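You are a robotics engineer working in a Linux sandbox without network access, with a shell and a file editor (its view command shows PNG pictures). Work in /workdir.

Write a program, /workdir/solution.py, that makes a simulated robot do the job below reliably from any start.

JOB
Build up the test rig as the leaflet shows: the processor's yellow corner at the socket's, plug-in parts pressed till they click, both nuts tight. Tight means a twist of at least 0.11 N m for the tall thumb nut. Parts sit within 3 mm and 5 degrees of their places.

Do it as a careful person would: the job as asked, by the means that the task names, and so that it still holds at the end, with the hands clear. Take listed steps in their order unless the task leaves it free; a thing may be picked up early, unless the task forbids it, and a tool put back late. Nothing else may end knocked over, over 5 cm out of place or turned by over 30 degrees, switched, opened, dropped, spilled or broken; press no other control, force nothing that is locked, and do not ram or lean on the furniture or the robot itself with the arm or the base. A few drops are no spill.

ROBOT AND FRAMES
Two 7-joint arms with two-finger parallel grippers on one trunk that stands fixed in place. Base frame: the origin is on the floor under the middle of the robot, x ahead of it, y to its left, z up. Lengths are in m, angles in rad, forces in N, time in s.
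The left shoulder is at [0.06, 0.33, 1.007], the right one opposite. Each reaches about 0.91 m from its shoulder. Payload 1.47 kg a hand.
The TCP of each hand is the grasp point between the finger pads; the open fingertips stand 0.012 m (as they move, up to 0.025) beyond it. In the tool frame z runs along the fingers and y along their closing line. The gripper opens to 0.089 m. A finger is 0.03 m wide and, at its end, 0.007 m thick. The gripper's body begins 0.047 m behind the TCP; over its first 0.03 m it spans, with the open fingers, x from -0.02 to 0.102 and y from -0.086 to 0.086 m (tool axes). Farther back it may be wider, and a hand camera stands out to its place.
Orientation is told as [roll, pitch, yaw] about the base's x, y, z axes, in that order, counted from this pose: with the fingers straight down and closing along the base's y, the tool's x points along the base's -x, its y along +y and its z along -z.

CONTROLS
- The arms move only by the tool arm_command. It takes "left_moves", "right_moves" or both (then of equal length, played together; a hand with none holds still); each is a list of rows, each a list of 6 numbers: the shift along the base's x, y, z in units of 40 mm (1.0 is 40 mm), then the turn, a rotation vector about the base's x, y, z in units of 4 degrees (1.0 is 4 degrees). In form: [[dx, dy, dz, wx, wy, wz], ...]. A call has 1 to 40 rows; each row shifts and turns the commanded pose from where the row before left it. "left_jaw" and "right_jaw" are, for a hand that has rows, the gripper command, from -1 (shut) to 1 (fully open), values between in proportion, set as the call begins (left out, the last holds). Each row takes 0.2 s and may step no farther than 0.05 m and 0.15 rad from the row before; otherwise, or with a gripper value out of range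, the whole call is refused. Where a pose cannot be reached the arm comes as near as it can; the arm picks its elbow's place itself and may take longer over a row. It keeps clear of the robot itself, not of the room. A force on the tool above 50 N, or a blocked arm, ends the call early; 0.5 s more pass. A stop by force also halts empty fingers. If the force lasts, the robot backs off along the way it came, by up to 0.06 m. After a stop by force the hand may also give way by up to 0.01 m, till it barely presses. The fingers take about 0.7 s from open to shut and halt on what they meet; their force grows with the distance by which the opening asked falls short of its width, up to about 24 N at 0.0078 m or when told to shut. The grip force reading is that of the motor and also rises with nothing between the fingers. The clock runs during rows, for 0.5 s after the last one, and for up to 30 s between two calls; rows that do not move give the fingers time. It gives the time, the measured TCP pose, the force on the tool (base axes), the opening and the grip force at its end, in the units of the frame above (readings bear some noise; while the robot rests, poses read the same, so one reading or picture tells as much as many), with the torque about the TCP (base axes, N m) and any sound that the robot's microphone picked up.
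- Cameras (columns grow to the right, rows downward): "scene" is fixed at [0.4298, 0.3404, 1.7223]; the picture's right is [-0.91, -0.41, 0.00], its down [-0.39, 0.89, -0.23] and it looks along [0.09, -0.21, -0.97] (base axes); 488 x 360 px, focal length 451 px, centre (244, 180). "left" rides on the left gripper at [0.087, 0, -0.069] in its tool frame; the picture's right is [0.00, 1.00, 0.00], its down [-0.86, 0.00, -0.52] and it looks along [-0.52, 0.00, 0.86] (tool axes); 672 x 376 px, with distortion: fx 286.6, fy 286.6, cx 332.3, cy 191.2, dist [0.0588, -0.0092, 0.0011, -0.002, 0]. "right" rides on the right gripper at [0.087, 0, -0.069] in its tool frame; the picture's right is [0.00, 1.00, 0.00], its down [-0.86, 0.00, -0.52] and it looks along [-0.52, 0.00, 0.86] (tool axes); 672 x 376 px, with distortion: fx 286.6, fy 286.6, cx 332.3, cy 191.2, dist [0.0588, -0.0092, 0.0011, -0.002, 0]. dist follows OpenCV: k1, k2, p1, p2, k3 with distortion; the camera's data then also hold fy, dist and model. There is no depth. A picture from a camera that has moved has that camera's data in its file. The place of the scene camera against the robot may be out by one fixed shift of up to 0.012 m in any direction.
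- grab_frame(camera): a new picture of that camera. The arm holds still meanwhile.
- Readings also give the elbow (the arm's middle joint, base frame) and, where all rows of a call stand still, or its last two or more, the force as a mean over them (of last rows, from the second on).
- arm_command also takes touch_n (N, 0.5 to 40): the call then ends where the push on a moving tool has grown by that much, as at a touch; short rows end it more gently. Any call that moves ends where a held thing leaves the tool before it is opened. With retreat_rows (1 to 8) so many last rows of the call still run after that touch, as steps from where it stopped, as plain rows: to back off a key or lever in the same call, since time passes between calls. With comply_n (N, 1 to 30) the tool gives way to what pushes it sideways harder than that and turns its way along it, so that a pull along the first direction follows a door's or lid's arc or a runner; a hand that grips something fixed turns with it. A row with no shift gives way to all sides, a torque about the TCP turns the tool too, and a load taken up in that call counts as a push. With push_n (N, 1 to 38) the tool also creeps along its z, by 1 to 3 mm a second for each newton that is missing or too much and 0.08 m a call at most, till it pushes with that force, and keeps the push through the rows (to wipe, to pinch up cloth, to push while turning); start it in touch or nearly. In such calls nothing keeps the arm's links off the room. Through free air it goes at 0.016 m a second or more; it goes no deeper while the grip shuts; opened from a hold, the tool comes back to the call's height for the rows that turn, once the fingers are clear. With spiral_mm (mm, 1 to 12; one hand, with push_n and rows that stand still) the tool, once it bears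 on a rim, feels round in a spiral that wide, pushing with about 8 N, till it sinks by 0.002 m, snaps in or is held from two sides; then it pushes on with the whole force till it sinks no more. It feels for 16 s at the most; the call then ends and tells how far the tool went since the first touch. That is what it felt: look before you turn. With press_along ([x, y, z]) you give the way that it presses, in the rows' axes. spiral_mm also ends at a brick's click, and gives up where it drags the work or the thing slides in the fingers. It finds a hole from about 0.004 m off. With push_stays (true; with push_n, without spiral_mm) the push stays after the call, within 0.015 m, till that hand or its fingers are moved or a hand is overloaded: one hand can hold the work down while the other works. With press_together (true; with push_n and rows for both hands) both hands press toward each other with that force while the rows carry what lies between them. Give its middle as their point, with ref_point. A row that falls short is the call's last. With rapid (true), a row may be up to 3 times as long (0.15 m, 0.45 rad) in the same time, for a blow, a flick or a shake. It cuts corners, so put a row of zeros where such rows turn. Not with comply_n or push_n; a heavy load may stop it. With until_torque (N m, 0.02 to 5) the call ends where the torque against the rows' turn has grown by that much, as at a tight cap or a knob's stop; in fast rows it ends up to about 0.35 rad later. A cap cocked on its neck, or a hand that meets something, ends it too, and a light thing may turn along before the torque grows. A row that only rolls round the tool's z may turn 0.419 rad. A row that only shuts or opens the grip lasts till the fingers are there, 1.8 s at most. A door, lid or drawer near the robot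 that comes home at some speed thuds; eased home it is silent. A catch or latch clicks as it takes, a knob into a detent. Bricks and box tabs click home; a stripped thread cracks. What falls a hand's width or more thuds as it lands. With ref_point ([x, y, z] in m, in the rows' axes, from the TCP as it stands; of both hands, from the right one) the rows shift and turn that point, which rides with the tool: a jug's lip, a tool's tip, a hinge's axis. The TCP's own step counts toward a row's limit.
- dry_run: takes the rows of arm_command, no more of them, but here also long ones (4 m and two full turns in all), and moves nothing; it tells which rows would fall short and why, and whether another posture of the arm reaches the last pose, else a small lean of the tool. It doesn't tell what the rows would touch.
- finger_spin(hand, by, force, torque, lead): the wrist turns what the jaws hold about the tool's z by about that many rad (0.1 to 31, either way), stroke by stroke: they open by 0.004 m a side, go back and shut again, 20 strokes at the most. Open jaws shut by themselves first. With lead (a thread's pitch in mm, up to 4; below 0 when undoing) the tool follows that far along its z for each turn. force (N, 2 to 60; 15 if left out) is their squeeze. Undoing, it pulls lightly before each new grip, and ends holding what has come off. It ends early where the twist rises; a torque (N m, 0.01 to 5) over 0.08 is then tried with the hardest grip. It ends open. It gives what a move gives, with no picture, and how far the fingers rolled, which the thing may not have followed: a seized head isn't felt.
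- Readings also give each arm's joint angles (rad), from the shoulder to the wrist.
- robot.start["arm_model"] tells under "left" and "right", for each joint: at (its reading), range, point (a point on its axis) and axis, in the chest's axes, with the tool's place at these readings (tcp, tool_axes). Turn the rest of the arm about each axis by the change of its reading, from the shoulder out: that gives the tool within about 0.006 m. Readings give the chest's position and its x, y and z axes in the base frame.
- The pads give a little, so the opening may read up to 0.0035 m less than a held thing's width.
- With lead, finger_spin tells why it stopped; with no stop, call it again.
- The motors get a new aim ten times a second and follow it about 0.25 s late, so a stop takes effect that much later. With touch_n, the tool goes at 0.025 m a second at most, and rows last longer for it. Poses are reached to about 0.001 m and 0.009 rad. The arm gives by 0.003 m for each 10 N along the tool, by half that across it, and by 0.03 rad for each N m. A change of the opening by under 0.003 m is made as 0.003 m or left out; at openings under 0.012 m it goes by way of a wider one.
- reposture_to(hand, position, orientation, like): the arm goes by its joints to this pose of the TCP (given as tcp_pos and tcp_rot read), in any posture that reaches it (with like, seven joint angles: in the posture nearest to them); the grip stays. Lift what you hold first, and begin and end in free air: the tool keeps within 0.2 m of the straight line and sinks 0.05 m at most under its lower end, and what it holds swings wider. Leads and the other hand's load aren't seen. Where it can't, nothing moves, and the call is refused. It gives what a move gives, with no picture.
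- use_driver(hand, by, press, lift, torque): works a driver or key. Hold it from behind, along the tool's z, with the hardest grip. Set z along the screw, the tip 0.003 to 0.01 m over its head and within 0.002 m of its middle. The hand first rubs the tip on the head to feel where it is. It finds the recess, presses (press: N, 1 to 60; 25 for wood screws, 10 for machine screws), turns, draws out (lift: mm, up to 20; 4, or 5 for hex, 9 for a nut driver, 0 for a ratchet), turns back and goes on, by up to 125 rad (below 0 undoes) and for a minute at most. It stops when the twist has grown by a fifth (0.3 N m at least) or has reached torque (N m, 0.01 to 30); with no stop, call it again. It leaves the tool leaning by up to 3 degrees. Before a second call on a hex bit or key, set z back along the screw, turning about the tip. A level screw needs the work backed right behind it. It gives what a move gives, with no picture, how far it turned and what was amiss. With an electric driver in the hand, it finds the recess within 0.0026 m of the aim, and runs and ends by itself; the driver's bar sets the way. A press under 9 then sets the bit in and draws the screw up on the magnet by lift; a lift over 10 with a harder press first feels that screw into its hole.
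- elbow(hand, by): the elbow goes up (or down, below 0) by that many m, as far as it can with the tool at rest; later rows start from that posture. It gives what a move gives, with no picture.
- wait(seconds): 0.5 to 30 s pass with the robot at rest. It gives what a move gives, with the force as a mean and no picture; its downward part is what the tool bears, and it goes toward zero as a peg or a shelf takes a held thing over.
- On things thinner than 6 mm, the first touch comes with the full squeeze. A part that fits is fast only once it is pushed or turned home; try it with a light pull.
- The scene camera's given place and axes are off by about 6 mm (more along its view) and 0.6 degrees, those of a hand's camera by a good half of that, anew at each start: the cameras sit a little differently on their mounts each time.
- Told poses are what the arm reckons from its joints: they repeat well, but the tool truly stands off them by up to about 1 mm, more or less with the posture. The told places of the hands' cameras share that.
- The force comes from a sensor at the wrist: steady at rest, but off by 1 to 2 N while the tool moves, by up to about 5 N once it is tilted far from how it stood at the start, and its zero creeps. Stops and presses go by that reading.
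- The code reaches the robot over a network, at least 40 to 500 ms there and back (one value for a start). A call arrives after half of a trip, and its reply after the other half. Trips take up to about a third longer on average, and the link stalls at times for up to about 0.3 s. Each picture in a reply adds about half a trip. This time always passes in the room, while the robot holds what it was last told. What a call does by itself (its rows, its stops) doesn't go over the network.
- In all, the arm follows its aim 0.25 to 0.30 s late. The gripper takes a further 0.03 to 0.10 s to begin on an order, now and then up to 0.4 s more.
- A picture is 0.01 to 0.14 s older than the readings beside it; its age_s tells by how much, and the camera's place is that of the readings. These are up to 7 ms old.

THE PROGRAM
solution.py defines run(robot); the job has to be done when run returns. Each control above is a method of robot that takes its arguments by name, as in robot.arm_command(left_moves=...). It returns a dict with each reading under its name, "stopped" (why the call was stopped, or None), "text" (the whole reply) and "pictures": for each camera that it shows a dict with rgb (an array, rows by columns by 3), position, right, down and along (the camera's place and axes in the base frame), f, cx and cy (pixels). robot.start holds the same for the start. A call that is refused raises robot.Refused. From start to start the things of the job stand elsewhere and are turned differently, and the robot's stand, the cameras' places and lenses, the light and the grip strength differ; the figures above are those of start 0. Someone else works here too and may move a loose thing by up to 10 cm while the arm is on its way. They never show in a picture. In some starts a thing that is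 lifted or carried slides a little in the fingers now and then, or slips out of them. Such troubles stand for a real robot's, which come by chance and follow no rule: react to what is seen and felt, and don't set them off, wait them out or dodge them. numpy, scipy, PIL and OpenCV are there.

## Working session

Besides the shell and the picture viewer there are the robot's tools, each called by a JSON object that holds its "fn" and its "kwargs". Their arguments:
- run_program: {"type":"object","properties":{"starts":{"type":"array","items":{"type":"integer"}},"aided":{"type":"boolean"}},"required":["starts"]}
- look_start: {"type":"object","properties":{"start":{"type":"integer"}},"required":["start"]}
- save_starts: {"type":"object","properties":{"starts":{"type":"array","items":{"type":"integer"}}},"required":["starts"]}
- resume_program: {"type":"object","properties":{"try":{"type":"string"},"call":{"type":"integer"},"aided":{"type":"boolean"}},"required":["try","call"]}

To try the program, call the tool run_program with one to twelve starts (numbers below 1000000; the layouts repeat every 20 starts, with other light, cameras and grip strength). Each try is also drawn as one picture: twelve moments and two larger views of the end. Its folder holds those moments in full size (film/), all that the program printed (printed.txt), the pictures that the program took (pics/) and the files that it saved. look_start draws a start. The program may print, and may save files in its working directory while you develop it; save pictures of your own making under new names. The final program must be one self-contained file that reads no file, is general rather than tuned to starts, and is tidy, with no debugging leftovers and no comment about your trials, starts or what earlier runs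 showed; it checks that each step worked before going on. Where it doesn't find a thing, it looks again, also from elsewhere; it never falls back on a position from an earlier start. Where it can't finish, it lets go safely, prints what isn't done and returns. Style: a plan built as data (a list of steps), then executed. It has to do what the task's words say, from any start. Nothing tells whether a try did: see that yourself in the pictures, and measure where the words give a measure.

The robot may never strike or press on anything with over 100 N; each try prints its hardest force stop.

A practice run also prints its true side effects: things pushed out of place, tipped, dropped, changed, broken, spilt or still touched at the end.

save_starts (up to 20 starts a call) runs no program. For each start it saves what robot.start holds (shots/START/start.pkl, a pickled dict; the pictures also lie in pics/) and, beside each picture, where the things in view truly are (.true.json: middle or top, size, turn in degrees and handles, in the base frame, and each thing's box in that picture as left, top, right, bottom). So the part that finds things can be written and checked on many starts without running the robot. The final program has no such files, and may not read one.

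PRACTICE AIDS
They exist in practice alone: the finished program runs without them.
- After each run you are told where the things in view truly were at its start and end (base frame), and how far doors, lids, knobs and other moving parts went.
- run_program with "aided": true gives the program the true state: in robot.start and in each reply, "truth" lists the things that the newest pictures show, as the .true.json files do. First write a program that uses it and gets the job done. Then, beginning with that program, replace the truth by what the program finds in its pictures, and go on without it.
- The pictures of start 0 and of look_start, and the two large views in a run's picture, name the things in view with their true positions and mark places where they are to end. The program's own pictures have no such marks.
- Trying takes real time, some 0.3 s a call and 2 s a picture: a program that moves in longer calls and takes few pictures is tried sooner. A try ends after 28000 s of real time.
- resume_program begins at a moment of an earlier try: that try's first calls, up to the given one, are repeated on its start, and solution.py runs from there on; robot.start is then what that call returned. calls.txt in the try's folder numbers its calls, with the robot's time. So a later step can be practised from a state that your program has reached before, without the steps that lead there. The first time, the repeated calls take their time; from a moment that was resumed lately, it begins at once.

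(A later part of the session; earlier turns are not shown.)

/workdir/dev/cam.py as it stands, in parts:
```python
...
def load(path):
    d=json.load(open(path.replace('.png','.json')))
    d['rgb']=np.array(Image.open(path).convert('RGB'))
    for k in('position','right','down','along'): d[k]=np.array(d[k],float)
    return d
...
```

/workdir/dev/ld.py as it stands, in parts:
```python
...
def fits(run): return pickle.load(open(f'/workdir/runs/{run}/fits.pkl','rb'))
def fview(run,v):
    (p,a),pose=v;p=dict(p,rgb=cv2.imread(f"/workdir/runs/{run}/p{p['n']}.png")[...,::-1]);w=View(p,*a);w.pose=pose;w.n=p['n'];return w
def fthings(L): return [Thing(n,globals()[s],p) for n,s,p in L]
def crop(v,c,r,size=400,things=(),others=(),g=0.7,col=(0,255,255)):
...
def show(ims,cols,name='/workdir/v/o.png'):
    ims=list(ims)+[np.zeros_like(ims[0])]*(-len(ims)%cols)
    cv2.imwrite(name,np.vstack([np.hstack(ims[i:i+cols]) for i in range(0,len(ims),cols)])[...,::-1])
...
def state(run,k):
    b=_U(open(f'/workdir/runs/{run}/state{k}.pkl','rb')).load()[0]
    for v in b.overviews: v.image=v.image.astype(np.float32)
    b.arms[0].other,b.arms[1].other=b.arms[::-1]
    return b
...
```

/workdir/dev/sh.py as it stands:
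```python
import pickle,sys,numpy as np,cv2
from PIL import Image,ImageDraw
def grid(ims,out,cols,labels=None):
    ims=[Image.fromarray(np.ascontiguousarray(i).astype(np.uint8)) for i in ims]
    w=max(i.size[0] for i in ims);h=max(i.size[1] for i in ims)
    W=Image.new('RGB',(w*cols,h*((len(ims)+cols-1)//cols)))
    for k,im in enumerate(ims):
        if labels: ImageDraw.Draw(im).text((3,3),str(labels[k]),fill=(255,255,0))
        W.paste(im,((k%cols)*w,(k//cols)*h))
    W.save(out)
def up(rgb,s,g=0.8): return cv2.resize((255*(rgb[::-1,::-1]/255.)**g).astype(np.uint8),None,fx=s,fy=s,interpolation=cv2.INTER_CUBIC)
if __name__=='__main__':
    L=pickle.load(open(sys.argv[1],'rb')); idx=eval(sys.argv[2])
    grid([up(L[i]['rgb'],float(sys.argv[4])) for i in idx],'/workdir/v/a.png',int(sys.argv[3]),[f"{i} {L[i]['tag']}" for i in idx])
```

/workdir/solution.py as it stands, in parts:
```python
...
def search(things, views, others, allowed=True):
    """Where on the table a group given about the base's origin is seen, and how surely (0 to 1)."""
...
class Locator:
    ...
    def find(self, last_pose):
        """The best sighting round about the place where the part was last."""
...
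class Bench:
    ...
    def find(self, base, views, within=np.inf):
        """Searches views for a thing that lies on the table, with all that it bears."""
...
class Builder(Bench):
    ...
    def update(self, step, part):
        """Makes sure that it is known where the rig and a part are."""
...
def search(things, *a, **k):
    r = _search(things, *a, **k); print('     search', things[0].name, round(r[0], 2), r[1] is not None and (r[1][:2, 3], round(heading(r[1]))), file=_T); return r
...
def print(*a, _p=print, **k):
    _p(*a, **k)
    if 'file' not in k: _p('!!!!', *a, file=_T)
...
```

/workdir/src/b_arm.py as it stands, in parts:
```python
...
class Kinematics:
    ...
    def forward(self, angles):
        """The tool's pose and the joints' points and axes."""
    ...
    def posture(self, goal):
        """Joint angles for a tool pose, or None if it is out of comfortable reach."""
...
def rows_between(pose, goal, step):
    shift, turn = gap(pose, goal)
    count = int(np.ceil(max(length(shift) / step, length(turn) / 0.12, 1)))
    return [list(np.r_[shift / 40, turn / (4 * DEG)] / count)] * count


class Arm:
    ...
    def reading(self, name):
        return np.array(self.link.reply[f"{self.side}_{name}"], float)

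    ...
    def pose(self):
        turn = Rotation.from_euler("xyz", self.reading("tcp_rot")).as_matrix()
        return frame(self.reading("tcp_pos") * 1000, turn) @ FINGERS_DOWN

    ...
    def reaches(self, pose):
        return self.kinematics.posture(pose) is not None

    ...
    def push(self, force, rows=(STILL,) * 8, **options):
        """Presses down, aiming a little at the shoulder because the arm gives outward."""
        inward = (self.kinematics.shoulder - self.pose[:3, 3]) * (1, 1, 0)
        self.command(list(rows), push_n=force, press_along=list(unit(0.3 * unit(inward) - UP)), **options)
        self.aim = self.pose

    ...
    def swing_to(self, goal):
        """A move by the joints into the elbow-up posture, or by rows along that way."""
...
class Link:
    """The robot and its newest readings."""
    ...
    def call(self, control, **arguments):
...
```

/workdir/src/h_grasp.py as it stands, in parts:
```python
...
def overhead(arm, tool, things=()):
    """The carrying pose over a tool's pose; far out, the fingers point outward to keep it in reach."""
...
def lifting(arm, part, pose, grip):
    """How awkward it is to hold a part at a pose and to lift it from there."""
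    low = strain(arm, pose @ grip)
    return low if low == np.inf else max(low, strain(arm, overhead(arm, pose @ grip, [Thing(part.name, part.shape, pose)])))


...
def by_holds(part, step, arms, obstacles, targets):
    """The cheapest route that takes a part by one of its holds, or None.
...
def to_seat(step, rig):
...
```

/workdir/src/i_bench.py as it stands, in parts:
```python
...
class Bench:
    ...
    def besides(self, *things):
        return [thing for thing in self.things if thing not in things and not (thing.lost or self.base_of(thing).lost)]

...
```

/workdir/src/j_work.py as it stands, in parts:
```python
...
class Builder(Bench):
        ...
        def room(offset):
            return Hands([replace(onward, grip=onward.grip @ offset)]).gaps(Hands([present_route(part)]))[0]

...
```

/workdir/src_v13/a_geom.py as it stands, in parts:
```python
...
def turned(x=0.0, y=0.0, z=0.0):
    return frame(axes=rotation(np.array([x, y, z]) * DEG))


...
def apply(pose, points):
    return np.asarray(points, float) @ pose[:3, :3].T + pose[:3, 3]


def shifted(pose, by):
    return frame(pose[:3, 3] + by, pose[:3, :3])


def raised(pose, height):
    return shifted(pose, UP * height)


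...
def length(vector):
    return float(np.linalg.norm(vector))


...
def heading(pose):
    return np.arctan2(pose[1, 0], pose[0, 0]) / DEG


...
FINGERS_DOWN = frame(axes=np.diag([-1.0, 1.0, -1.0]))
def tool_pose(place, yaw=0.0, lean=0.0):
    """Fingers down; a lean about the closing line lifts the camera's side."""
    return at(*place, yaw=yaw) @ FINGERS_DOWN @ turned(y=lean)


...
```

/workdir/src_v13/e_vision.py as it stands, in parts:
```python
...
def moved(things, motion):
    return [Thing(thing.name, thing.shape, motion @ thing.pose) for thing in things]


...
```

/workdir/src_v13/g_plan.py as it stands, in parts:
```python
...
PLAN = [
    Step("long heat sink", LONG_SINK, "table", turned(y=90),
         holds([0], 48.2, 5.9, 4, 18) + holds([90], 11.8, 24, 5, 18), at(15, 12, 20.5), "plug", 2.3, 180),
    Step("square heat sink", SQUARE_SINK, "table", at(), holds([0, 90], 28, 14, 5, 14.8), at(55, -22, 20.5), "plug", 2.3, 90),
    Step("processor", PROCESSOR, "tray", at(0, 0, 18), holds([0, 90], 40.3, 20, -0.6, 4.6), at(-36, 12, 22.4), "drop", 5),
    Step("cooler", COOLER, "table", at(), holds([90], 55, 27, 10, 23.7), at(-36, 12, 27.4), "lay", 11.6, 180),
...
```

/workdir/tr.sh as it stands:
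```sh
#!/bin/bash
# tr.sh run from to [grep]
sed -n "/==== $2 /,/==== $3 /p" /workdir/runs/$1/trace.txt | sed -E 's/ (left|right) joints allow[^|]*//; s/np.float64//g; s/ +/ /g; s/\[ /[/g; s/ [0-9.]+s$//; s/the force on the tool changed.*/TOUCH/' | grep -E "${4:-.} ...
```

```bash
cd /workdir; ./tr.sh 017_start26 4 5 '.' 200 | sed -n 36,48p; ./tr.sh 017_start26 5 6 'arm_|fing|touch' 200 | tail -12; cd dev; cat > x7.py <<'E'
exec(open('/workdir/dev/ld.py').read())
run='017_start26';F=fits(run);out=[]
for k in (77,79,80):
    f=F[k];v=fview(run,f['views'][0]);T=moved(fthings(f['things']),f['motion'])
    out.append(crop(v,v.tool[:3,3]-(0,0,30),45,420,T[:1],fthings(f['others'])))
show(out,3)
E
python x7.py
```

```text
188 385s arm_ r {'right_jaw': -0.42} [563.6 -30.9 823.6] F [0.3 0.5 0.8] w 26.0 
189 387s arm_ r [563.4 -30.5 869.4] F [-0.1 0.4 0.9] w 26.0 
!!!! first thumb nut: it is not in its seat
190 390s repo r [564.2 -28.9 875.7] F [0.4 0.6 0.7] w 26.0 
191 pic right
192 393s repo r [564. -28.7 875.5] F [-0.1 0.8 0.7] w 26.0 
193 pic right
194 396s repo r [564. -29.1 875.1] F [-0.1 0.7 0.3] w 26.0 
195 pic right
196 400s repo r [564.4 -29.1 875.1] F [0.2 0.8 0.6] w 26.0 
197 pic right
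 * locate#81 q0.86 s118587 [585.98 -19.45 772.12] tilt 112
 route take set_down ('l', (7.4), 'w12.6/17.6', '', 'slant', 13, 25, array([0., -25., 4.]), array([-0. , 0.8, 0.6]))
286 752s arm_ r {'touch_n': 5} [564.8 -112. 853.8] F [0.4 0.5 0.1] w 18.0 
288 754s arm_ r {'touch_n': 5} [565.3 -111.9 838.4] F [0.6 0.6 0.4] w 18.0 
290 756s arm_ r {'touch_n': 3.0} [564.3 -112.2 832.2] F [0.7 0.9 0.3] w 18.0 
291 758s arm_ r [564.8 -112.6 831. ] F [0.7 0.6 0.4] w 18.0 
292 760s arm_ r {'touch_n': 2.5} [565.3 -112.7 824.9] F [0.3 0.5 0.7] w 18.0 stopped in row 7 (right hand): TOUCH
 * touch 5.86 [0.3 0.5 0.7]
293 820s fing r {'by': 31, 'force': 15, 'torque': 0.15, 'lead': 0.7} [565.7 -113.2 823.6] F [0.9 0.7 0.4] w 27.9 fingers rolled: 17.802 | strokes: 7
294 889s fing r {'by': 31, 'force': 15, 'torque': 0.15, 'lead': 0.7} [565.3 -113.2 821.3] F [-0.1 0.9 1.3] w 27.9 fingers rolled: 18.85 | strokes: 7
295 912s fing r {'by': 31, 'force': 15, 'torque': 0.15, 'lead': 0.7} [565.2 -112.8 821. ] F [0.4 0.5 0.9] w 27.9 fingers rolled: 1.466 | strokes: 3 | stopped: the twist at the wrist rose to the torque
296 913s arm_ r {'right_jaw': -0.42} [565.2 -112.8 821. ] F [0.3 0.5 0.7] w 24.9 
297 915s arm_ r [565.6 -113. 866.2] F [-0.1 0.6 0.1] w 24.9 
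299 917s arm_ r [565.8 -113. 875.6] F [0.7 0.4 0.5] w 24.9 
```

View /workdir/v/o.png

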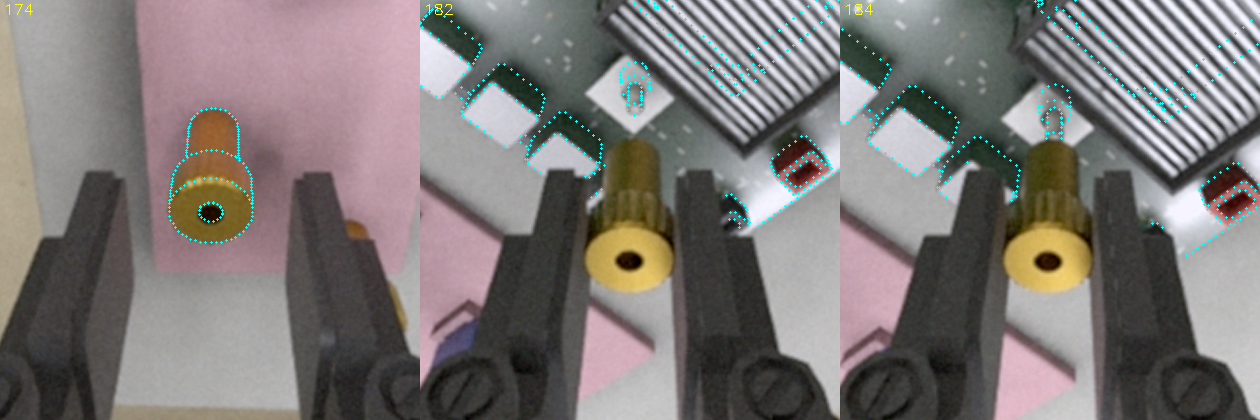

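```bash
cd /workdir; sed -n 183,188p runs/017_start26/calls.txt | cut -c1-150; cat src/a_geom.py src/b_arm.py > solution.py; cat >> solution.py <<'E'

def run(robot):
    import pickle
    link = Link(robot); 
    np.set_printoptions(suppress=True, precision=2)
    if "arm_model" not in robot.start:
        robot.start.update({k: v for k, v in pickle.load(open("/workdir/shots/6/start.pkl", "rb")).items() if k == "arm_model"})
    arm = Arm(link, "right")
    def say(t): print(t, arm.pose[:3, 3], arm.reading("force"), link.reply["stopped"], [l for l in link.reply["text"].splitlines() if not l.startswith(("left", "right", "chest"))], [(t["centre"], t.get("tilt")) for t in link.reply.get("truth", []) if "nut" in t["name"]])
    say("start"); link.call("grab_frame", camera="right"); say("pic")
    SPIRAL = False
    if SPIRAL:
        arm.push(8, spiral_mm=3); say("spiral"); link.call("grab_frame", camera="right"); say("pic")
    link.call("finger_spin", hand="right", by=6, force=15, torque=0.15, lead=0.7); say("spin"); link.call("grab_frame", camera="right"); say("pic")
E
```

```text
183 360.6 s arm_command
184 360.9 s grab_frame
185 362.5 s arm_command
186 364.5 s arm_command
187 383.6 s finger_spin
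188 385.1 s arm_command
```

{"fn": "resume_program", "kwargs": {"try": "017_start26", "call": 186, "aided": true}}

```text
start 26: the program crashed; ended at 365 s after 1 calls; force stops 0; side effects: rig nut0 is still touched; picture: runs/018_start26/film.png
truly, at the start (base frame, m): test rig middle [0.6, -0.083, 0.76], turned -89.0 degrees; test processor middle [0.42, -0.196, 0.76], turned -88.0 degrees; processor cooler middle [0.52, -0.292, 0.752], turned -98.0 degrees; memory module middle [0.581, 0.143, 0.765], turned 179.0 degrees; memory module middle [0.623, 0.142, 0.765], turned 179.0 degrees; graphics card middle [0.715, 0.14, 0.783], turned -91.0 degrees; network card middle [0.664, 0.174, 0.778], turned -91.0 degrees; flash drive middle [0.667, 0.094, 0.788], turned -91.0 degrees; round beeper middle [0.482, 0.188, 0.758], turned -91.0 degrees; start module middle [0.48, 0.108, 0.759], turned -91.0 degrees; code display middle [0.53, 0.187, 0.765], turned -91.0 degrees; clock module middle [0.528, 0.107, 0.765], turned -91.0 degrees; square heat sink middle [0.729, -0.315, 0.747], turned -70.0 degrees; long heat sink middle [0.732, -0.259, 0.746], turned 153.0 degrees; tall thumb nut middle [0.402, -0.248, 0.764], turned 92.0 degrees; tall thumb nut middle [0.441, -0.282, 0.764], turned 92.0 degrees
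truly, at the end (base frame, m): test rig middle [0.6, -0.083, 0.76], turned -89.0 degrees; test processor middle [0.564, -0.071, 0.765], turned -89.0 degrees; processor cooler middle [0.565, -0.071, 0.779], turned -89.0 degrees; memory module middle [0.581, 0.143, 0.765], turned 179.0 degrees; memory module middle [0.623, 0.142, 0.765], turned 179.0 degrees; graphics card middle [0.715, 0.14, 0.783], turned -91.0 degrees; network card middle [0.664, 0.174, 0.778], turned -91.0 degrees; flash drive middle [0.667, 0.094, 0.788], turned -91.0 degrees; round beeper middle [0.482, 0.188, 0.758], turned -91.0 degrees; start module middle [0.48, 0.108, 0.759], turned -91.0 degrees; code display middle [0.53, 0.187, 0.765], turned -91.0 degrees; clock module middle [0.528, 0.107, 0.765], turned -91.0 degrees; square heat sink middle [0.656, -0.104, 0.767], turned -90.0 degrees; long heat sink middle [0.615, -0.07, 0.769], turned -89.0 degrees; tall thumb nut middle [0.564, -0.029, 0.795], turned -44.0 degrees; cooler fan middle [0.646, -0.269, 0.746], turned -59.0 degrees
start [564.7 -28.5 826. ] [-0.1  0.5  0.4] stopped in row 6 (right hand): the force on the tool changed by as much as was asked; the commanded pose now lies on the row's line, as far along as the tool got ['time: 364.5', "stopped in row 6 (right hand): the force on the tool changed by as much as was asked; the commanded pose now lies on the row's line, as far along as the tool got"] [([0.564, -0.029, 0.795], 0), ([0.441, -0.282, 0.764], 0)]
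Traceback (most recent call last):
  File "solution.py", line 338, in run
    say("start"); link.call("grab_frame", camera="right"); say("pic")
                                                           ~~~^^^^^^^
  File "solution.py", line 337, in say
    def say(t): print(t, arm.pose[:3, 3], arm.reading("force"), link.reply["stopped"], [l for l in link.reply["text"].splitlines() if not l.startswith(("left", "right", "chest"))], [(t["centre"], t.get("tilt")) for t in link.reply.get("truth", []) if "nut" in t["name"]])
                         ^^^^^^^^
  File "solution.py", line 200, in pose
    turn = Rotation.from_euler("xyz", self.reading("tcp_rot")).as_matrix()
                                      ~~~~~~~~~~~~^^^^^^^^^^^
  File "solution.py", line 196, in reading
    return np.array(self.link.reply[f"{self.side}_{name}"], float)
                    ~~~~~~~~~~~~~~~^^^^^^^^^^^^^^^^^^^^^^^
KeyError: 'right_tcp_rot'
```

```bash
cd /workdir; cat src/a_geom.py src/b_arm.py > solution.py; cat >> solution.py <<'E'

def run(robot):
    import pickle
    link = Link(robot); 
    np.set_printoptions(suppress=True, precision=2)
    if "arm_model" not in robot.start:
        robot.start.update({k: v for k, v in pickle.load(open("/workdir/shots/6/start.pkl", "rb")).items() if k == "arm_model"})
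    arm = Arm(link, "right")
    def say(t): print(t, arm.pose[:3, 3], arm.reading("force"), [l for l in link.reply["text"].splitlines() if not l.startswith(("left", "right", "chest"))], [(t["centre"], t.get("tilt")) for t in robot.grab_frame(camera="right").get("truth", []) if "nut" in t["name"]][:1])
    say("start")
    for k in range(3):
        arm.push(8, spiral_mm=3); say("spiral")
    link.call("finger_spin", hand="right", by=6, force=15, torque=0.15, lead=0.7); say("spin")
E
```

```text
(no output)
```

{"fn": "resume_program", "kwargs": {"try": "017_start26", "call": 186, "aided": true}}

```text
start 26: the program ran to its end; ended at 418 s after 9 calls; force stops 0; side effects: none; picture: runs/019_start26/film.png
truly, at the start (base frame, m): test rig middle [0.6, -0.083, 0.76], turned -89.0 degrees; test processor middle [0.42, -0.196, 0.76], turned -88.0 degrees; processor cooler middle [0.52, -0.292, 0.752], turned -98.0 degrees; memory module middle [0.581, 0.143, 0.765], turned 179.0 degrees; memory module middle [0.623, 0.142, 0.765], turned 179.0 degrees; graphics card middle [0.715, 0.14, 0.783], turned -91.0 degrees; network card middle [0.664, 0.174, 0.778], turned -91.0 degrees; flash drive middle [0.667, 0.094, 0.788], turned -91.0 degrees; round beeper middle [0.482, 0.188, 0.758], turned -91.0 degrees; start module middle [0.48, 0.108, 0.759], turned -91.0 degrees; code display middle [0.53, 0.187, 0.765], turned -91.0 degrees; clock module middle [0.528, 0.107, 0.765], turned -91.0 degrees; square heat sink middle [0.729, -0.315, 0.747], turned -70.0 degrees; long heat sink middle [0.732, -0.259, 0.746], turned 153.0 degrees; tall thumb nut middle [0.402, -0.248, 0.764], turned 92.0 degrees; tall thumb nut middle [0.441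, -0.282, 0.764], turned 92.0 degrees
truly, at the end (base frame, m): test rig middle [0.599, -0.084, 0.76], turned -89.0 degrees; processor cooler middle [0.563, -0.072, 0.779], turned -89.0 degrees; memory module middle [0.581, 0.143, 0.765], turned 179.0 degrees; memory module middle [0.623, 0.142, 0.765], turned 179.0 degrees; graphics card middle [0.715, 0.14, 0.783], turned -91.0 degrees; network card middle [0.664, 0.174, 0.778], turned -91.0 degrees; flash drive middle [0.667, 0.094, 0.788], turned -91.0 degrees; round beeper middle [0.482, 0.188, 0.758], turned -91.0 degrees; code display middle [0.53, 0.187, 0.765], turned -91.0 degrees; clock module middle [0.528, 0.107, 0.765], turned -91.0 degrees; square heat sink middle [0.654, -0.104, 0.767], turned -89.0 degrees; long heat sink middle [0.614, -0.071, 0.769], turned -88.0 degrees; tall thumb nut middle [0.562, -0.031, 0.791], turned -27.0 degrees; card holder middle [0.601, 0.142, 0.748], turned -91.0 degrees; processor holder middle [0.421, -0.234, 0.749], turned -88.0 degrees; test rig leaflet middle [0.911, -0.099, 0.873], turned -88.0 degrees
start [564.7 -28.5 826. ] [-0.1  0.5  0.4] ['time: 364.5', "stopped in row 6 (right hand): the force on the tool changed by as much as was asked; the commanded pose now lies on the row's line, as far along as the tool got"] [([0.564, -0.029, 0.795], 0)]
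spiral [563.7 -28.7 823. ] [0.2 1.1 1.1] ['time: 371.7', 'the right tool went since the first touch: [-0.0001, 0.0, -0.0003]', 'stopped in row 8 (right hand): it sank and bears again, or is held from two sides; the commanded pose is now the measured one'] [([0.564, -0.029, 0.792], 0)]
spiral [562.5 -29.  822. ] [0.  1.5 1.5] ['time: 382.4', 'the right tool went since the first touch: [-0.0012, -0.0004, -0.0005]', 'stopped in row 8 (right hand): it sank and bears again, or is held from two sides; the commanded pose is now the measured one'] [([0.563, -0.03, 0.792], 0)]
spiral [561.1 -30.2 821.9] [-2.8 -1.1  1.9] ['time: 389.2', 'the right tool went since the first touch: [-0.0014, -0.0009, -0.0003]', 'stopped in row 8 (right hand): it sank and bears again, or is held from two sides; the commanded pose is now the measured one'] [([0.562, -0.031, 0.792], 0)]
spin [560.6 -29.9 820.6] [0.1 0.7 0.1] ['time: 417.1', 'fingers rolled: 6.004', 'strokes: 4'] [([0.562, -0.031, 0.791], 0)]
```

```bash
cd /workdir; python - <<'E'
import glob,re,collections
D=collections.defaultdict(list)
for f in sorted(glob.glob('runs/01[47]_*/trace.txt')+glob.glob('runs/010_*/trace.txt')):
    k=None
    for l in open(f):
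        if m:=re.match(r'==== (\d+)',l): k=int(m[1])
        elif m:=re.match(r'   \* touch (?:np.float64\()?([-0-9.]+)',l): D[k].append([float(m[1]),''])
        elif m:=re.match(r'   \* spiral (?:np.float64\()?([-0-9.]+)',l): D[k][-1][1]+='s'+('!' if D[k][-1][0]-float(m[1])<1 else '')
        elif l.startswith('   * wiggled'): D[k][-1][1]+='w'
        elif 'did not click' in l or 'not in its seat' in l: D[k][-1][1]+='X'
for k,v in sorted(D.items()): print(k,' '.join(f'{a:.1f}{b}' for a,b in sorted(v)))
E
```

```text
0 -1.3 -1.1 -0.8 -0.5 -0.3 -0.3 -0.2 -0.1 0.1 0.1 0.1 0.2 0.2 0.2 0.2 0.3 0.3 0.4 0.4 0.5 0.7 0.7 0.7 1.1s! 1.2s! 2.4s
1 -0.8 -0.4 -0.3 -0.1 -0.0 0.1 0.2 0.2 0.3 0.3 0.3 0.4 0.4 0.5 0.5 0.5 0.5 0.5 0.7 0.8s! 1.0s! 1.7s 1.8s! 2.1s 3.1s! 4.1s!
2 2.7 2.9 3.6 3.7 3.7 3.7 3.8 3.8 3.9 3.9 4.0 4.0 4.1 4.2 4.2 4.3 4.3 4.3 4.3 4.4 4.5 4.5 4.5 4.7 4.9 5.0
3 -0.9 -0.4 -0.4 -0.2 -0.1 -0.1 -0.1 -0.0 -0.0 0.1 0.1 0.1 0.2 0.3 0.3 0.3 0.3 0.4 0.4 0.5 5.0 5.0 6.6 6.8 11.5s
4 3.1 3.1 3.2 3.6 3.7 3.7 4.0 4.1 4.1 4.1 4.2 4.2 4.4 4.5 4.5 4.7 4.8 4.9 5.1 6.2X 6.5 7.7s 7.7s 8.1s
5 3.9 4.0 4.3 4.3 4.4 4.5 4.6 4.6 4.8 4.9 5.1 5.5 5.6 5.6 5.8 5.9 5.9 7.6s 7.9s 8.3s 9.0s 9.1s 9.2s
6 0.6 0.9 0.9 0.9 1.0 1.0 1.1 1.1 1.2 1.2 1.4 1.4 1.4 1.5 1.6 2.1s! 2.4s 2.7s 3.1s 3.5s 3.6s 4.1s 7.1s
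7 -0.1 0.2 0.3 0.3 0.3 0.3 0.4 0.4 0.4 0.4 0.6 0.7 0.8 0.8 0.9 0.9 0.9 1.0 1.3 1.5 2.2 2.5 2.6
8 0.0 0.1 0.1 0.5 0.6 0.7 0.8 0.8 0.9 0.9 0.9 0.9 1.0 1.1 1.2 2.0 3.2 3.2 3.2 3.8s! 5.2s! 7.9s!
9 6.0s 6.0s 6.1s 6.3s 6.3s 6.3s 6.3s 6.4s 6.8s 6.9s 7.0s 7.2s 7.2s 7.2s 7.3s 7.3s 7.3s 7.7s 7.8s 7.8s 7.9s 13.7s
10 -0.1 0.2 0.4 0.4 0.5 0.5 0.5 0.6 0.7 0.7 0.7 0.8 0.9 0.9 1.0 1.1 1.3 1.5 3.6 3.7 4.5s 5.8s
11 5.4s!wwX 5.7s 5.8s 6.0s 6.2s 6.3s 6.4s!wwX 6.5s 7.1s 7.3s 7.3s 7.4s 7.4s 7.5s 7.6s 7.6s 7.7s 7.7s 7.8s 7.9s 7.9s 8.0s 8.0s 9.8s
12 -0.1 0.2 0.2 0.3 0.4 0.6 0.6 0.6 0.7 0.7 0.8 0.9 0.9 1.3 1.3 1.4 1.4 1.6 3.7 4.5 4.6s 5.6s
13 1.1 1.3 1.3 1.4 1.4 1.5 1.6 1.6 1.7 1.7 1.9 2.1 2.5 2.6 6.0s 6.4s 6.4s 6.4s 6.5s 6.8s 7.4s 7.5s
14 -0.8 0.2 0.4 0.5 0.5 0.6 0.7 0.7 0.8 0.8 0.9 1.0 1.0 1.1 1.2 1.2 1.3 1.3 1.4 1.4 5.2 6.3s
15 -0.3 -0.2 -0.1 -0.1 -0.0 0.1 0.2 0.4 0.4 0.5 0.5 0.5 0.5 0.5 0.6 0.7 0.8 0.8 0.9 2.6
```

```bash
cd /workdir; grep -h "would meet\|out of reach\|REFUSED" runs/01[0-7]*/trace.txt | sed -E 's/^[0-9]+ [0-9]+s //; s/F \[[^]]*\]//; s/\(row [0-9]+: //; s/; short.*//' | cut -c1-210 | awk '{k=substr($0,1,22)} !(k in s){s[k];print}' | head -30; cd dev; cat > x8.py <<'E'
exec(open('/workdir/dev/ld.py').read())
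def note(*a): pass
b=state('017_start31',4);st=PLAN[4];p=b.parts[st.name]
for arm in b.arms:
    r=by_holds(p,st,[arm],[*b.besides(p),b.easel],to_seat(st,b.rig))
    if r:
        t=p.pose@r.grip;print(arm.side,r.cost,t[:3,3],heading(t@FINGERS_DOWN),arm.kinematics.posture(t),lifting(arm,p,p.pose,r.grip),lifting(arm,p,r.target,r.grip),arm.kinematics.posture(overhead(arm,t,[p])))
    else: print(arm.side,None)
a=b.arms[1]
for yaw in range(0,360,45):
    t=tool_pose((255,-258,797),yaw);print(yaw,a.kinematics.posture(t),a.kinematics.posture(raised(t,100)),a.kinematics.posture(raised(t,110)))
for pk in ((330,-480,1000),(230,-600,1000),(200,-640,1050)):
    q=a.kinematics.posture(tool_pose(pk,90));print(pk,q,a.kinematics.forward(q)[1][[2,3,4,6]].round())
E
python x8.py
```

```text
REFUSED reposture_to it found no way there; nothing moved
arm_ l  [ 257.  -258.6  890.3]  w 18.0 left hand out of reach, approached as far as the arm can: row 4 the arm would meet the other arm
arm_ l  [ 256.9 -258.6  890.1]  w 18.0 left hand out of reach, approached as far as the arm can: row 1 the arm would meet the other arm
left 2.6701567883555914 [ 254.47 -257.51  795.55] 0.2008944634212909 [ 1.25  0.7   0.    1.56  0.01  0.89 -1.89] 0.7111652116815622 0.08210128707417008 [ 1.25  0.56  0.    1.46  0.01  1.12 -1.89]
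right None
0 None [ 0.35 -0.97  0.    2.97  0.    1.14 -2.79] [ 0.35 -0.98  0.    2.95  0.    1.18 -2.79]
45 None [ 0.35 -0.97  0.    2.97  0.    1.14  2.71] [ 0.35 -0.98  0.    2.95  0.    1.18  2.71]
90 None [ 0.35 -0.97  0.    2.97  0.    1.14  1.92] [ 0.35 -0.98  0.    2.94  0.    1.18  1.92]
135 None [ 0.35 -0.97  0.    2.97  0.    1.14  1.14] [ 0.35 -0.98  0.    2.94  0.    1.18  1.14]
180 None [ 0.35 -0.97  0.    2.97  0.    1.14  0.35] [ 0.35 -0.98  0.    2.94  0.    1.18  0.35]
225 None [ 0.35 -0.97  0.    2.97  0.    1.14 -0.43] [ 0.35 -0.98  0.    2.94  0.    1.18 -0.43]
270 None [ 0.35 -0.97  0.    2.97  0.    1.14 -1.22] [ 0.35 -0.98  0.    2.95  0.    1.18 -1.22]
315 None [ 0.35 -0.97  0.    2.97  0.    1.14 -2.  ] [ 0.35 -0.98  0.    2.95  0.    1.18 -2.  ]
(330, -480, 1000) [-0.51 -0.58  0.    2.47 -0.    1.25  1.06] [[ -80. -252. 1252.]
 [ -42. -273. 1281.]
 [ 264. -443. 1247.]
 [ 330. -480. 1150.]]
(230, -600, 1000) [-1.01 -0.54  0.    2.44 -0.    1.24  0.56] [[ -20. -202. 1258.]
 [   4. -240. 1285.]
 [ 190. -536. 1247.]
 [ 230. -600. 1150.]]
(200, -640, 1050) [-1.15 -0.47  0.    2.25 -0.    1.36  0.42] [[   5. -208. 1268.]
 [  24. -251. 1292.]
 [ 169. -571. 1297.]
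 [ 200. -640. 1200.]]
```

```bash
cd /workdir; cat src/a_geom.py src/b_arm.py > solution.py; cat >> solution.py <<'E'

def run(robot):
    link = Link(robot); L, R = Arm(link, "left"), Arm(link, "right")
    np.set_printoptions(suppress=True, precision=2)
    ims = []
    for a in (L, R):
        a.swing_to(a.parking)
        a.swing_to(tool_pose((330, 480 * a.outward, 1100), 90 * a.outward * -1) @ turned(y=-30)); ims.append(robot.grab_frame(camera=a.side)["pictures"][a.side]["rgb"])
        a.swing_to(tool_pose((330, 480 * a.outward, 1100), 90 * a.outward) @ turned(y=-25)); ims.append(robot.grab_frame(camera=a.side)["pictures"][a.side]["rgb"])
        a.swing_to(a.parking)
    cv2.imwrite("room.png", np.vstack([np.hstack(ims[:2]), np.hstack(ims[2:])])[..., ::-1])
    for pk in ((330, -480, 1000), (230, -600, 1000), (220, -700, 1000), (220, -650, 1150)):
        L.swing_to(tool_pose((400, 0, 950), 0)); R.swing_to(tool_pose(pk, 90)); out = []
        for xy in ((256, -258), (235, -300), (300, -330)):
            for yaw in (0, 90, -90):
                rows = rows_between(L.pose, tool_pose((*xy, 900), yaw), 45) + [[0, 0, 1, 0, 0, 0]] * 2
                t = robot.dry_run(left_moves=rows)["text"]
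                out.append(f"{xy}{yaw}:" + (str(len(rows)) + t[t.find("row"):][:60] if "meet" in t or "short" in t else "ok"))
        print(pk, R.reading("elbow"), out)
    print(t)
E
```

```text
(no output)
```

{"fn": "run_program", "kwargs": {"starts": [11], "aided": true}}

```text
start 11: the program ran to its end; ended at 43 s after 56 calls; force stops 0; side effects: none; picture: runs/020_start11/film.png
truly, at the start (base frame, m): test rig middle [0.381, -0.03, 0.76], turned -93.0 degrees; test processor middle [0.275, -0.207, 0.76], turned -90.0 degrees; processor cooler middle [0.36, -0.214, 0.752], turned -89.0 degrees; memory module middle [0.36, 0.183, 0.765], turned -178.0 degrees; memory module middle [0.402, 0.184, 0.765], turned -178.0 degrees; graphics card middle [0.494, 0.188, 0.783], turned -88.0 degrees; network card middle [0.441, 0.219, 0.778], turned -88.0 degrees; flash drive middle [0.448, 0.139, 0.788], turned -88.0 degrees; round beeper middle [0.258, 0.222, 0.758], turned -88.0 degrees; start module middle [0.261, 0.142, 0.759], turned -88.0 degrees; code display middle [0.306, 0.224, 0.765], turned -88.0 degrees; clock module middle [0.309, 0.144, 0.765], turned -88.0 degrees; square heat sink middle [0.538, -0.195, 0.747], turned 85.0 degrees; long heat sink middle [0.419, -0.288, 0.746], turned 95.0 degrees; tall thumb nut middle [0.255, -0.258, 0.764], turned 90.0 degrees; tall thumb nut middle [0.293, -0.294, 0.764], turned 90.0 degrees
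truly, at the end (base frame, m): test rig middle [0.381, -0.03, 0.76], turned -93.0 degrees; test processor middle [0.275, -0.207, 0.76], turned -90.0 degrees; processor cooler middle [0.36, -0.214, 0.752], turned -89.0 degrees; memory module middle [0.36, 0.183, 0.765], turned -178.0 degrees; memory module middle [0.402, 0.184, 0.765], turned -178.0 degrees; graphics card middle [0.494, 0.188, 0.783], turned -88.0 degrees; flash drive middle [0.448, 0.139, 0.788], turned -88.0 degrees; round beeper middle [0.258, 0.222, 0.758], turned -88.0 degrees; start module middle [0.261, 0.142, 0.759], turned -88.0 degrees; code display middle [0.306, 0.224, 0.765], turned -88.0 degrees; clock module middle [0.309, 0.144, 0.765], turned -88.0 degrees; square heat sink middle [0.538, -0.195, 0.747], turned 85.0 degrees; long heat sink middle [0.419, -0.288, 0.746], turned 95.0 degrees; tall thumb nut middle [0.255, -0.258, 0.764], turned 90.0 degrees; tall thumb nut middle [0.293, -0.294, 0.764], turned 90.0 degrees; cooler fan middle [0.476, -0.222, 0.746], turned -79.0 degrees
  1.28] ['(256, -258)0:9row 7, 8, 9 (row 7: the arm would meet the other arm; short ', '(256, -258)90:16row 15, 16 (row 15: the arm would meet the other arm; short ', '(256, -258)-90:16row 15, 16 (row 15: the arm would meet the other arm; short ', '(235, -300)0:10row 7, 8, 9, 10 (row 7: the arm would meet the other arm; sh', '(235, -300)90:16row 13, 14, 15, 16 (row 13: the arm would meet the other arm', '(235, -300)-90:16row 12, 13, 14, 15, 16 (row 12: the arm would meet the other', '(300, -330)0:10row 10 (row 10: the arm is stretched; short by 0.04 m and 0.', '(300, -330)90:16row 15, 16 (row 15: the arm is stretched; short by 0.01 m an', '(300, -330)-90:16row 14, 15, 16 (row 14: joint 7 at its end (1 is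 at the shou']
(220, -700, 1000) [ 0.05 -0.31  1.3 ] ['(256, -258)0:9row 7, 8, 9 (row 7: the arm would meet the other arm; short ', '(256, -258)90:16row 15, 16 (row 15: the arm would meet the other arm; short ', '(256, -258)-90:16row 15, 16 (row 15: the arm would meet the other arm; short ', '(235, -300)0:10row 7, 8, 9, 10 (row 7: the arm would meet the other arm; sh', '(235, -300)90:16row 13, 14, 15, 16 (row 13: the arm would meet the other arm', '(235, -300)-90:16row 12, 13, 14, 15, 16 (row 12: the arm would meet the other', '(300, -330)0:10row 10 (row 10: the arm is stretched; short by 0.041 m and 0', '(300, -330)90:16row 15, 16 (row 15: the arm is stretched; short by 0.009 m a', '(300, -330)-90:16row 14, 15, 16 (row 14: joint 7 at its end (1 is at the shou']
(220, -650, 1150) [ 0.04 -0.28  1.3 ] ['(256, -258)0:9row 7, 8, 9 (row 7: the arm would meet the other arm; short ', '(256, -258)90:16row 15, 16 (row 15: the arm would meet the other arm; short ', '(256, -258)-90:16row 15, 16 (row 15: the arm would meet the other arm; short ', '(235, -300)0:10row 7, 8, 9, 10 (row 7: the arm would meet the other arm; sh', '(235, -300)90:16row 13, 14, 15, 16 (row 13: the arm would meet the other arm', '(235, -300)-90:16row 12, 13, 14, 15, 16 (row 12: the arm would meet the other', '(300, -330)0:10row 10 (row 10: the arm is stretched; short by 0.04 m and 0.', '(300, -330)90:16row 15, 16 (row 15: the arm is stretched; short by 0.01 m an', '(300, -330)-90:16row 14, 15, 16 (row 14: joint 7 at its end (1 is at the shou']
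left hand would fall short: row 14, 15, 16 (row 14: joint 7 at its end (1 is at the shoulder); short by 0.019 m and 0.087 rad; no clear posture reaches the last pose from here; it does with the tool turned by [-0.192, -0.192, 0.0] rad about the base axes)
```

```bash
cd /workdir; head -c 900 runs/020_start11/printed.txt; python -c "
import cv2;im=cv2.imread('runs/020_start11/room.png');cv2.imwrite('v/o.png',cv2.resize(im,None,fx=.75,fy=.75))"
```

```text
(330, -480, 1000) [-0.04 -0.27  1.28] ['(256, -258)0:9row 7, 8, 9 (row 7: the arm would meet the other arm; short ', '(256, -258)90:ok', '(256, -258)-90:ok', '(235, -300)0:10row 7, 8 (row 7: the arm would meet the other arm; short by ', '(235, -300)90:ok', '(235, -300)-90:ok', '(300, -330)0:10row 10 (row 10: the arm is stretched; short by 0.04 m and 0.', '(300, -330)90:16row 15, 16 (row 15: the arm is stretched; short by 0.01 m an', '(300, -330)-90:16row 14, 15, 16 (row 14: joint 7 at its end (1 is at the shou']
(230, -600, 1000) [ 0.   -0.24  1.28] ['(256, -258)0:9row 7, 8, 9 (row 7: the arm would meet the other arm; short ', '(256, -258)90:16row 15, 16 (row 15: the arm would meet the other arm; short ', '(256, -258)-90:16row 15, 16 (row 15: the arm would meet the other arm; short ', '(235, -300)0:10row 7, 8, 9, 10 (row 7: the arm would meet the other arm; sh', '(235, -300)90:16row 13, 
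```

View /workdir/v/o.png

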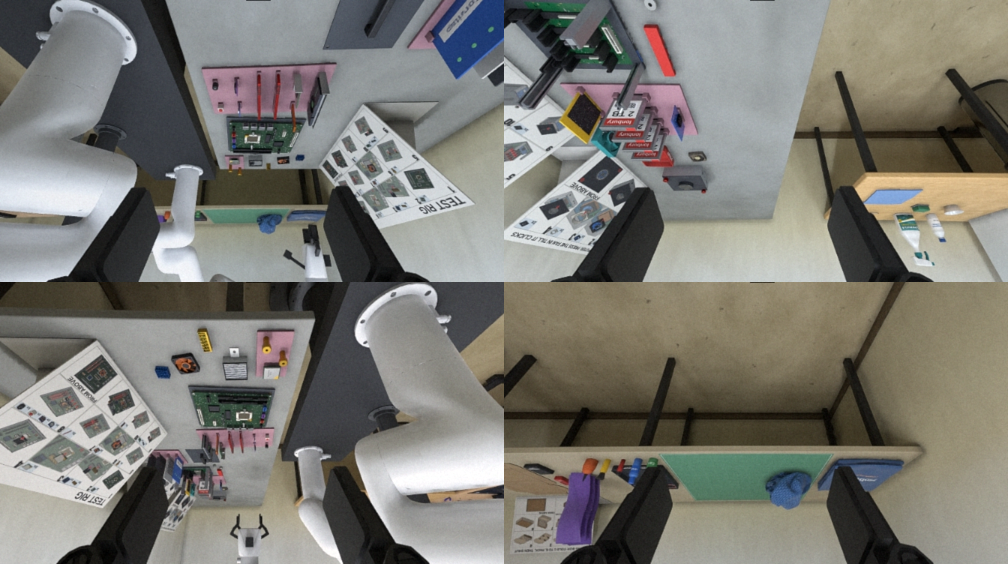

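```bash
cd /workdir; cat src/a_geom.py src/b_arm.py > solution.py; cat >> solution.py <<'E'

def run(robot):
    import re
    link = Link(robot); L, R = Arm(link, "left"), Arm(link, "right")
    np.set_printoptions(suppress=True, precision=0)
    for A, B in ((L, R), (R, L)):
      s = A.outward
      A.swing_to(A.parking); B.swing_to(B.parking)
      for yaw in (0, 45, -45, 90, -90, 180) if s > 0 else (0, 45, -45):
        out = []
        for y, z in ((-150, 930), (-200, 930), (-260, 880), (-260, 930), (-300, 930)):
            p = tool_pose((340, y * s, z), yaw)
            if not A.reaches(p): out.append("-"); continue
            A.swing_to(p)
            t = robot.dry_run(**{A.side + "_moves": [[-0.25, 0, 0, 0, 0, 0]] * 15})["text"]
            m = re.search(r"\(row (\d+): ([^;]*)", t)
            if m:
                q = shifted(p, (-10 * int(m[1]), 0, 0)); c = apply(q, (105, 0, -90))
                out.append(f"y{y} z{z} x{q[0, 3]:.0f} cam{c[:2]} d{length(c[:2] - (60, -330 * s)):.0f} {m[2][-12:]}")
            else: out.append(f"y{y} ok")
        print(A.side[0], yaw, *out, sep=" | ")
E
```

```text
(no output)
```

{"fn": "run_program", "kwargs": {"starts": [11], "aided": true}}

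```text
start 11: the program ran to its end; ended at 84 s after 94 calls; force stops 0; side effects: none; picture: runs/021_start11/film.png
truly, at the start (base frame, m): test rig middle [0.381, -0.03, 0.76], turned -93.0 degrees; test processor middle [0.275, -0.207, 0.76], turned -90.0 degrees; processor cooler middle [0.36, -0.214, 0.752], turned -89.0 degrees; memory module middle [0.36, 0.183, 0.765], turned -178.0 degrees; memory module middle [0.402, 0.184, 0.765], turned -178.0 degrees; graphics card middle [0.494, 0.188, 0.783], turned -88.0 degrees; network card middle [0.441, 0.219, 0.778], turned -88.0 degrees; flash drive middle [0.448, 0.139, 0.788], turned -88.0 degrees; round beeper middle [0.258, 0.222, 0.758], turned -88.0 degrees; start module middle [0.261, 0.142, 0.759], turned -88.0 degrees; code display middle [0.306, 0.224, 0.765], turned -88.0 degrees; clock module middle [0.309, 0.144, 0.765], turned -88.0 degrees; square heat sink middle [0.538, -0.195, 0.747], turned 85.0 degrees; long heat sink middle [0.419, -0.288, 0.746], turned 95.0 degrees; tall thumb nut middle [0.255, -0.258, 0.764], turned 90.0 degrees; tall thumb nut middle [0.293, -0.294, 0.764], turned 90.0 degrees
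truly, at the end (base frame, m): test rig middle [0.381, -0.03, 0.76], turned -93.0 degrees; test processor middle [0.275, -0.207, 0.76], turned -90.0 degrees; processor cooler middle [0.36, -0.214, 0.752], turned -89.0 degrees; memory module middle [0.36, 0.183, 0.765], turned -178.0 degrees; memory module middle [0.402, 0.184, 0.765], turned -178.0 degrees; graphics card middle [0.494, 0.188, 0.783], turned -88.0 degrees; network card middle [0.441, 0.219, 0.778], turned -88.0 degrees; flash drive middle [0.448, 0.139, 0.788], turned -88.0 degrees; round beeper middle [0.258, 0.222, 0.758], turned -88.0 degrees; start module middle [0.261, 0.142, 0.759], turned -88.0 degrees; code display middle [0.306, 0.224, 0.765], turned -88.0 degrees; clock module middle [0.309, 0.144, 0.765], turned -88.0 degrees; square heat sink middle [0.538, -0.195, 0.747], turned 85.0 degrees; long heat sink middle [0.419, -0.288, 0.746], turned 95.0 degrees; tall thumb nut middle [0.255, -0.258, 0.764], turned 90.0 degrees; tall thumb nut middle [0.293, -0.294, 0.764], turned 90.0 degrees
l | 0 | y-150 ok | y-200 z930 x230 cam[ 125. -200.] d145 he other arm | y-260 z880 x240 cam[ 135. -260.] d103 he other arm | y-260 z930 x250 cam[ 145. -260.] d110 he other arm | y-300 z930 x250 cam[ 145. -300.] d90 he other arm
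l | 45 | y-150 z930 x220 cam[ 146. -224.] d136 he other arm | y-200 z930 x230 cam[ 156. -274.] d111 he other arm | y-260 z880 x200 cam[ 126. -334.] d66 he other arm | y-260 z930 x210 cam[ 136. -334.] d76 he other arm | y-300 z930 x210 cam[ 136. -374.] d88 he other arm
l | -45 | y-150 z930 x190 cam[116. -76.] d260 he other arm | y-200 z930 x210 cam[ 136. -126.] d218 he other arm | y-260 z880 x190 cam[ 116. -186.] d155 he other arm | y-260 z930 x200 cam[ 126. -186.] d159 he other arm | y-300 z930 x230 cam[ 156. -226.] d142 he other arm
l | 90 | y-150 ok | y-200 z930 x200 cam[ 200. -305.] d142 he other arm | y-260 z880 x200 cam[ 200. -365.] d144 he other arm | y-260 z930 x230 cam[ 230. -365.] d174 he other arm | y-300 z930 x220 cam[ 220. -405.] d177 he other arm
l | -90 | y-150 ok | y-200 z930 x200 cam[200. -95.] d274 he other arm | y-260 z880 x200 cam[ 200. -155.] d224 he other arm | y-260 z930 x230 cam[ 230. -155.] d244 he other arm | y-300 z930 x220 cam[ 220. -195.] d209 he other arm
l | 180 | y-150 ok | y-200 ok | y-260 z880 x200 cam[ 305. -260.] d255 he other arm | y-260 z930 x200 cam[ 305. -260.] d255 he other arm | y-300 z930 x190 cam[ 295. -300.] d237 he other arm
r | 0 | y-150 ok | y-200 z930 x230 cam[125. 200.] d145 he other arm | y-260 z880 x240 cam[135. 260.] d103 he other arm | y-260 z930 x250 cam[145. 260.] d110 he other arm | y-300 z930 x250 cam[145. 300.] d90 he other arm
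r | 45 | y-150 z930 x190 cam[116.  76.] d260 he other arm | y-200 z930 x210 cam[136. 126.] d218 he other arm | y-260 z880 x190 cam[116. 186.] d155 he other arm | y-260 z930 x200 cam[126. 186.] d159 he other arm | y-300 z930 x230 cam[156. 226.] d142 he other arm
r | -45 | y-150 z930 x220 cam[146. 224.] d136 he other arm | y-200 z930 x230 cam[156. 274.] d111 he other arm | y-260 z880 x200 cam[126. 334.] d66 he other arm | y-260 z930 x210 cam[136. 334.] d76 he other arm | y-300 z930 x210 cam[136. 374.] d88 he other arm
```

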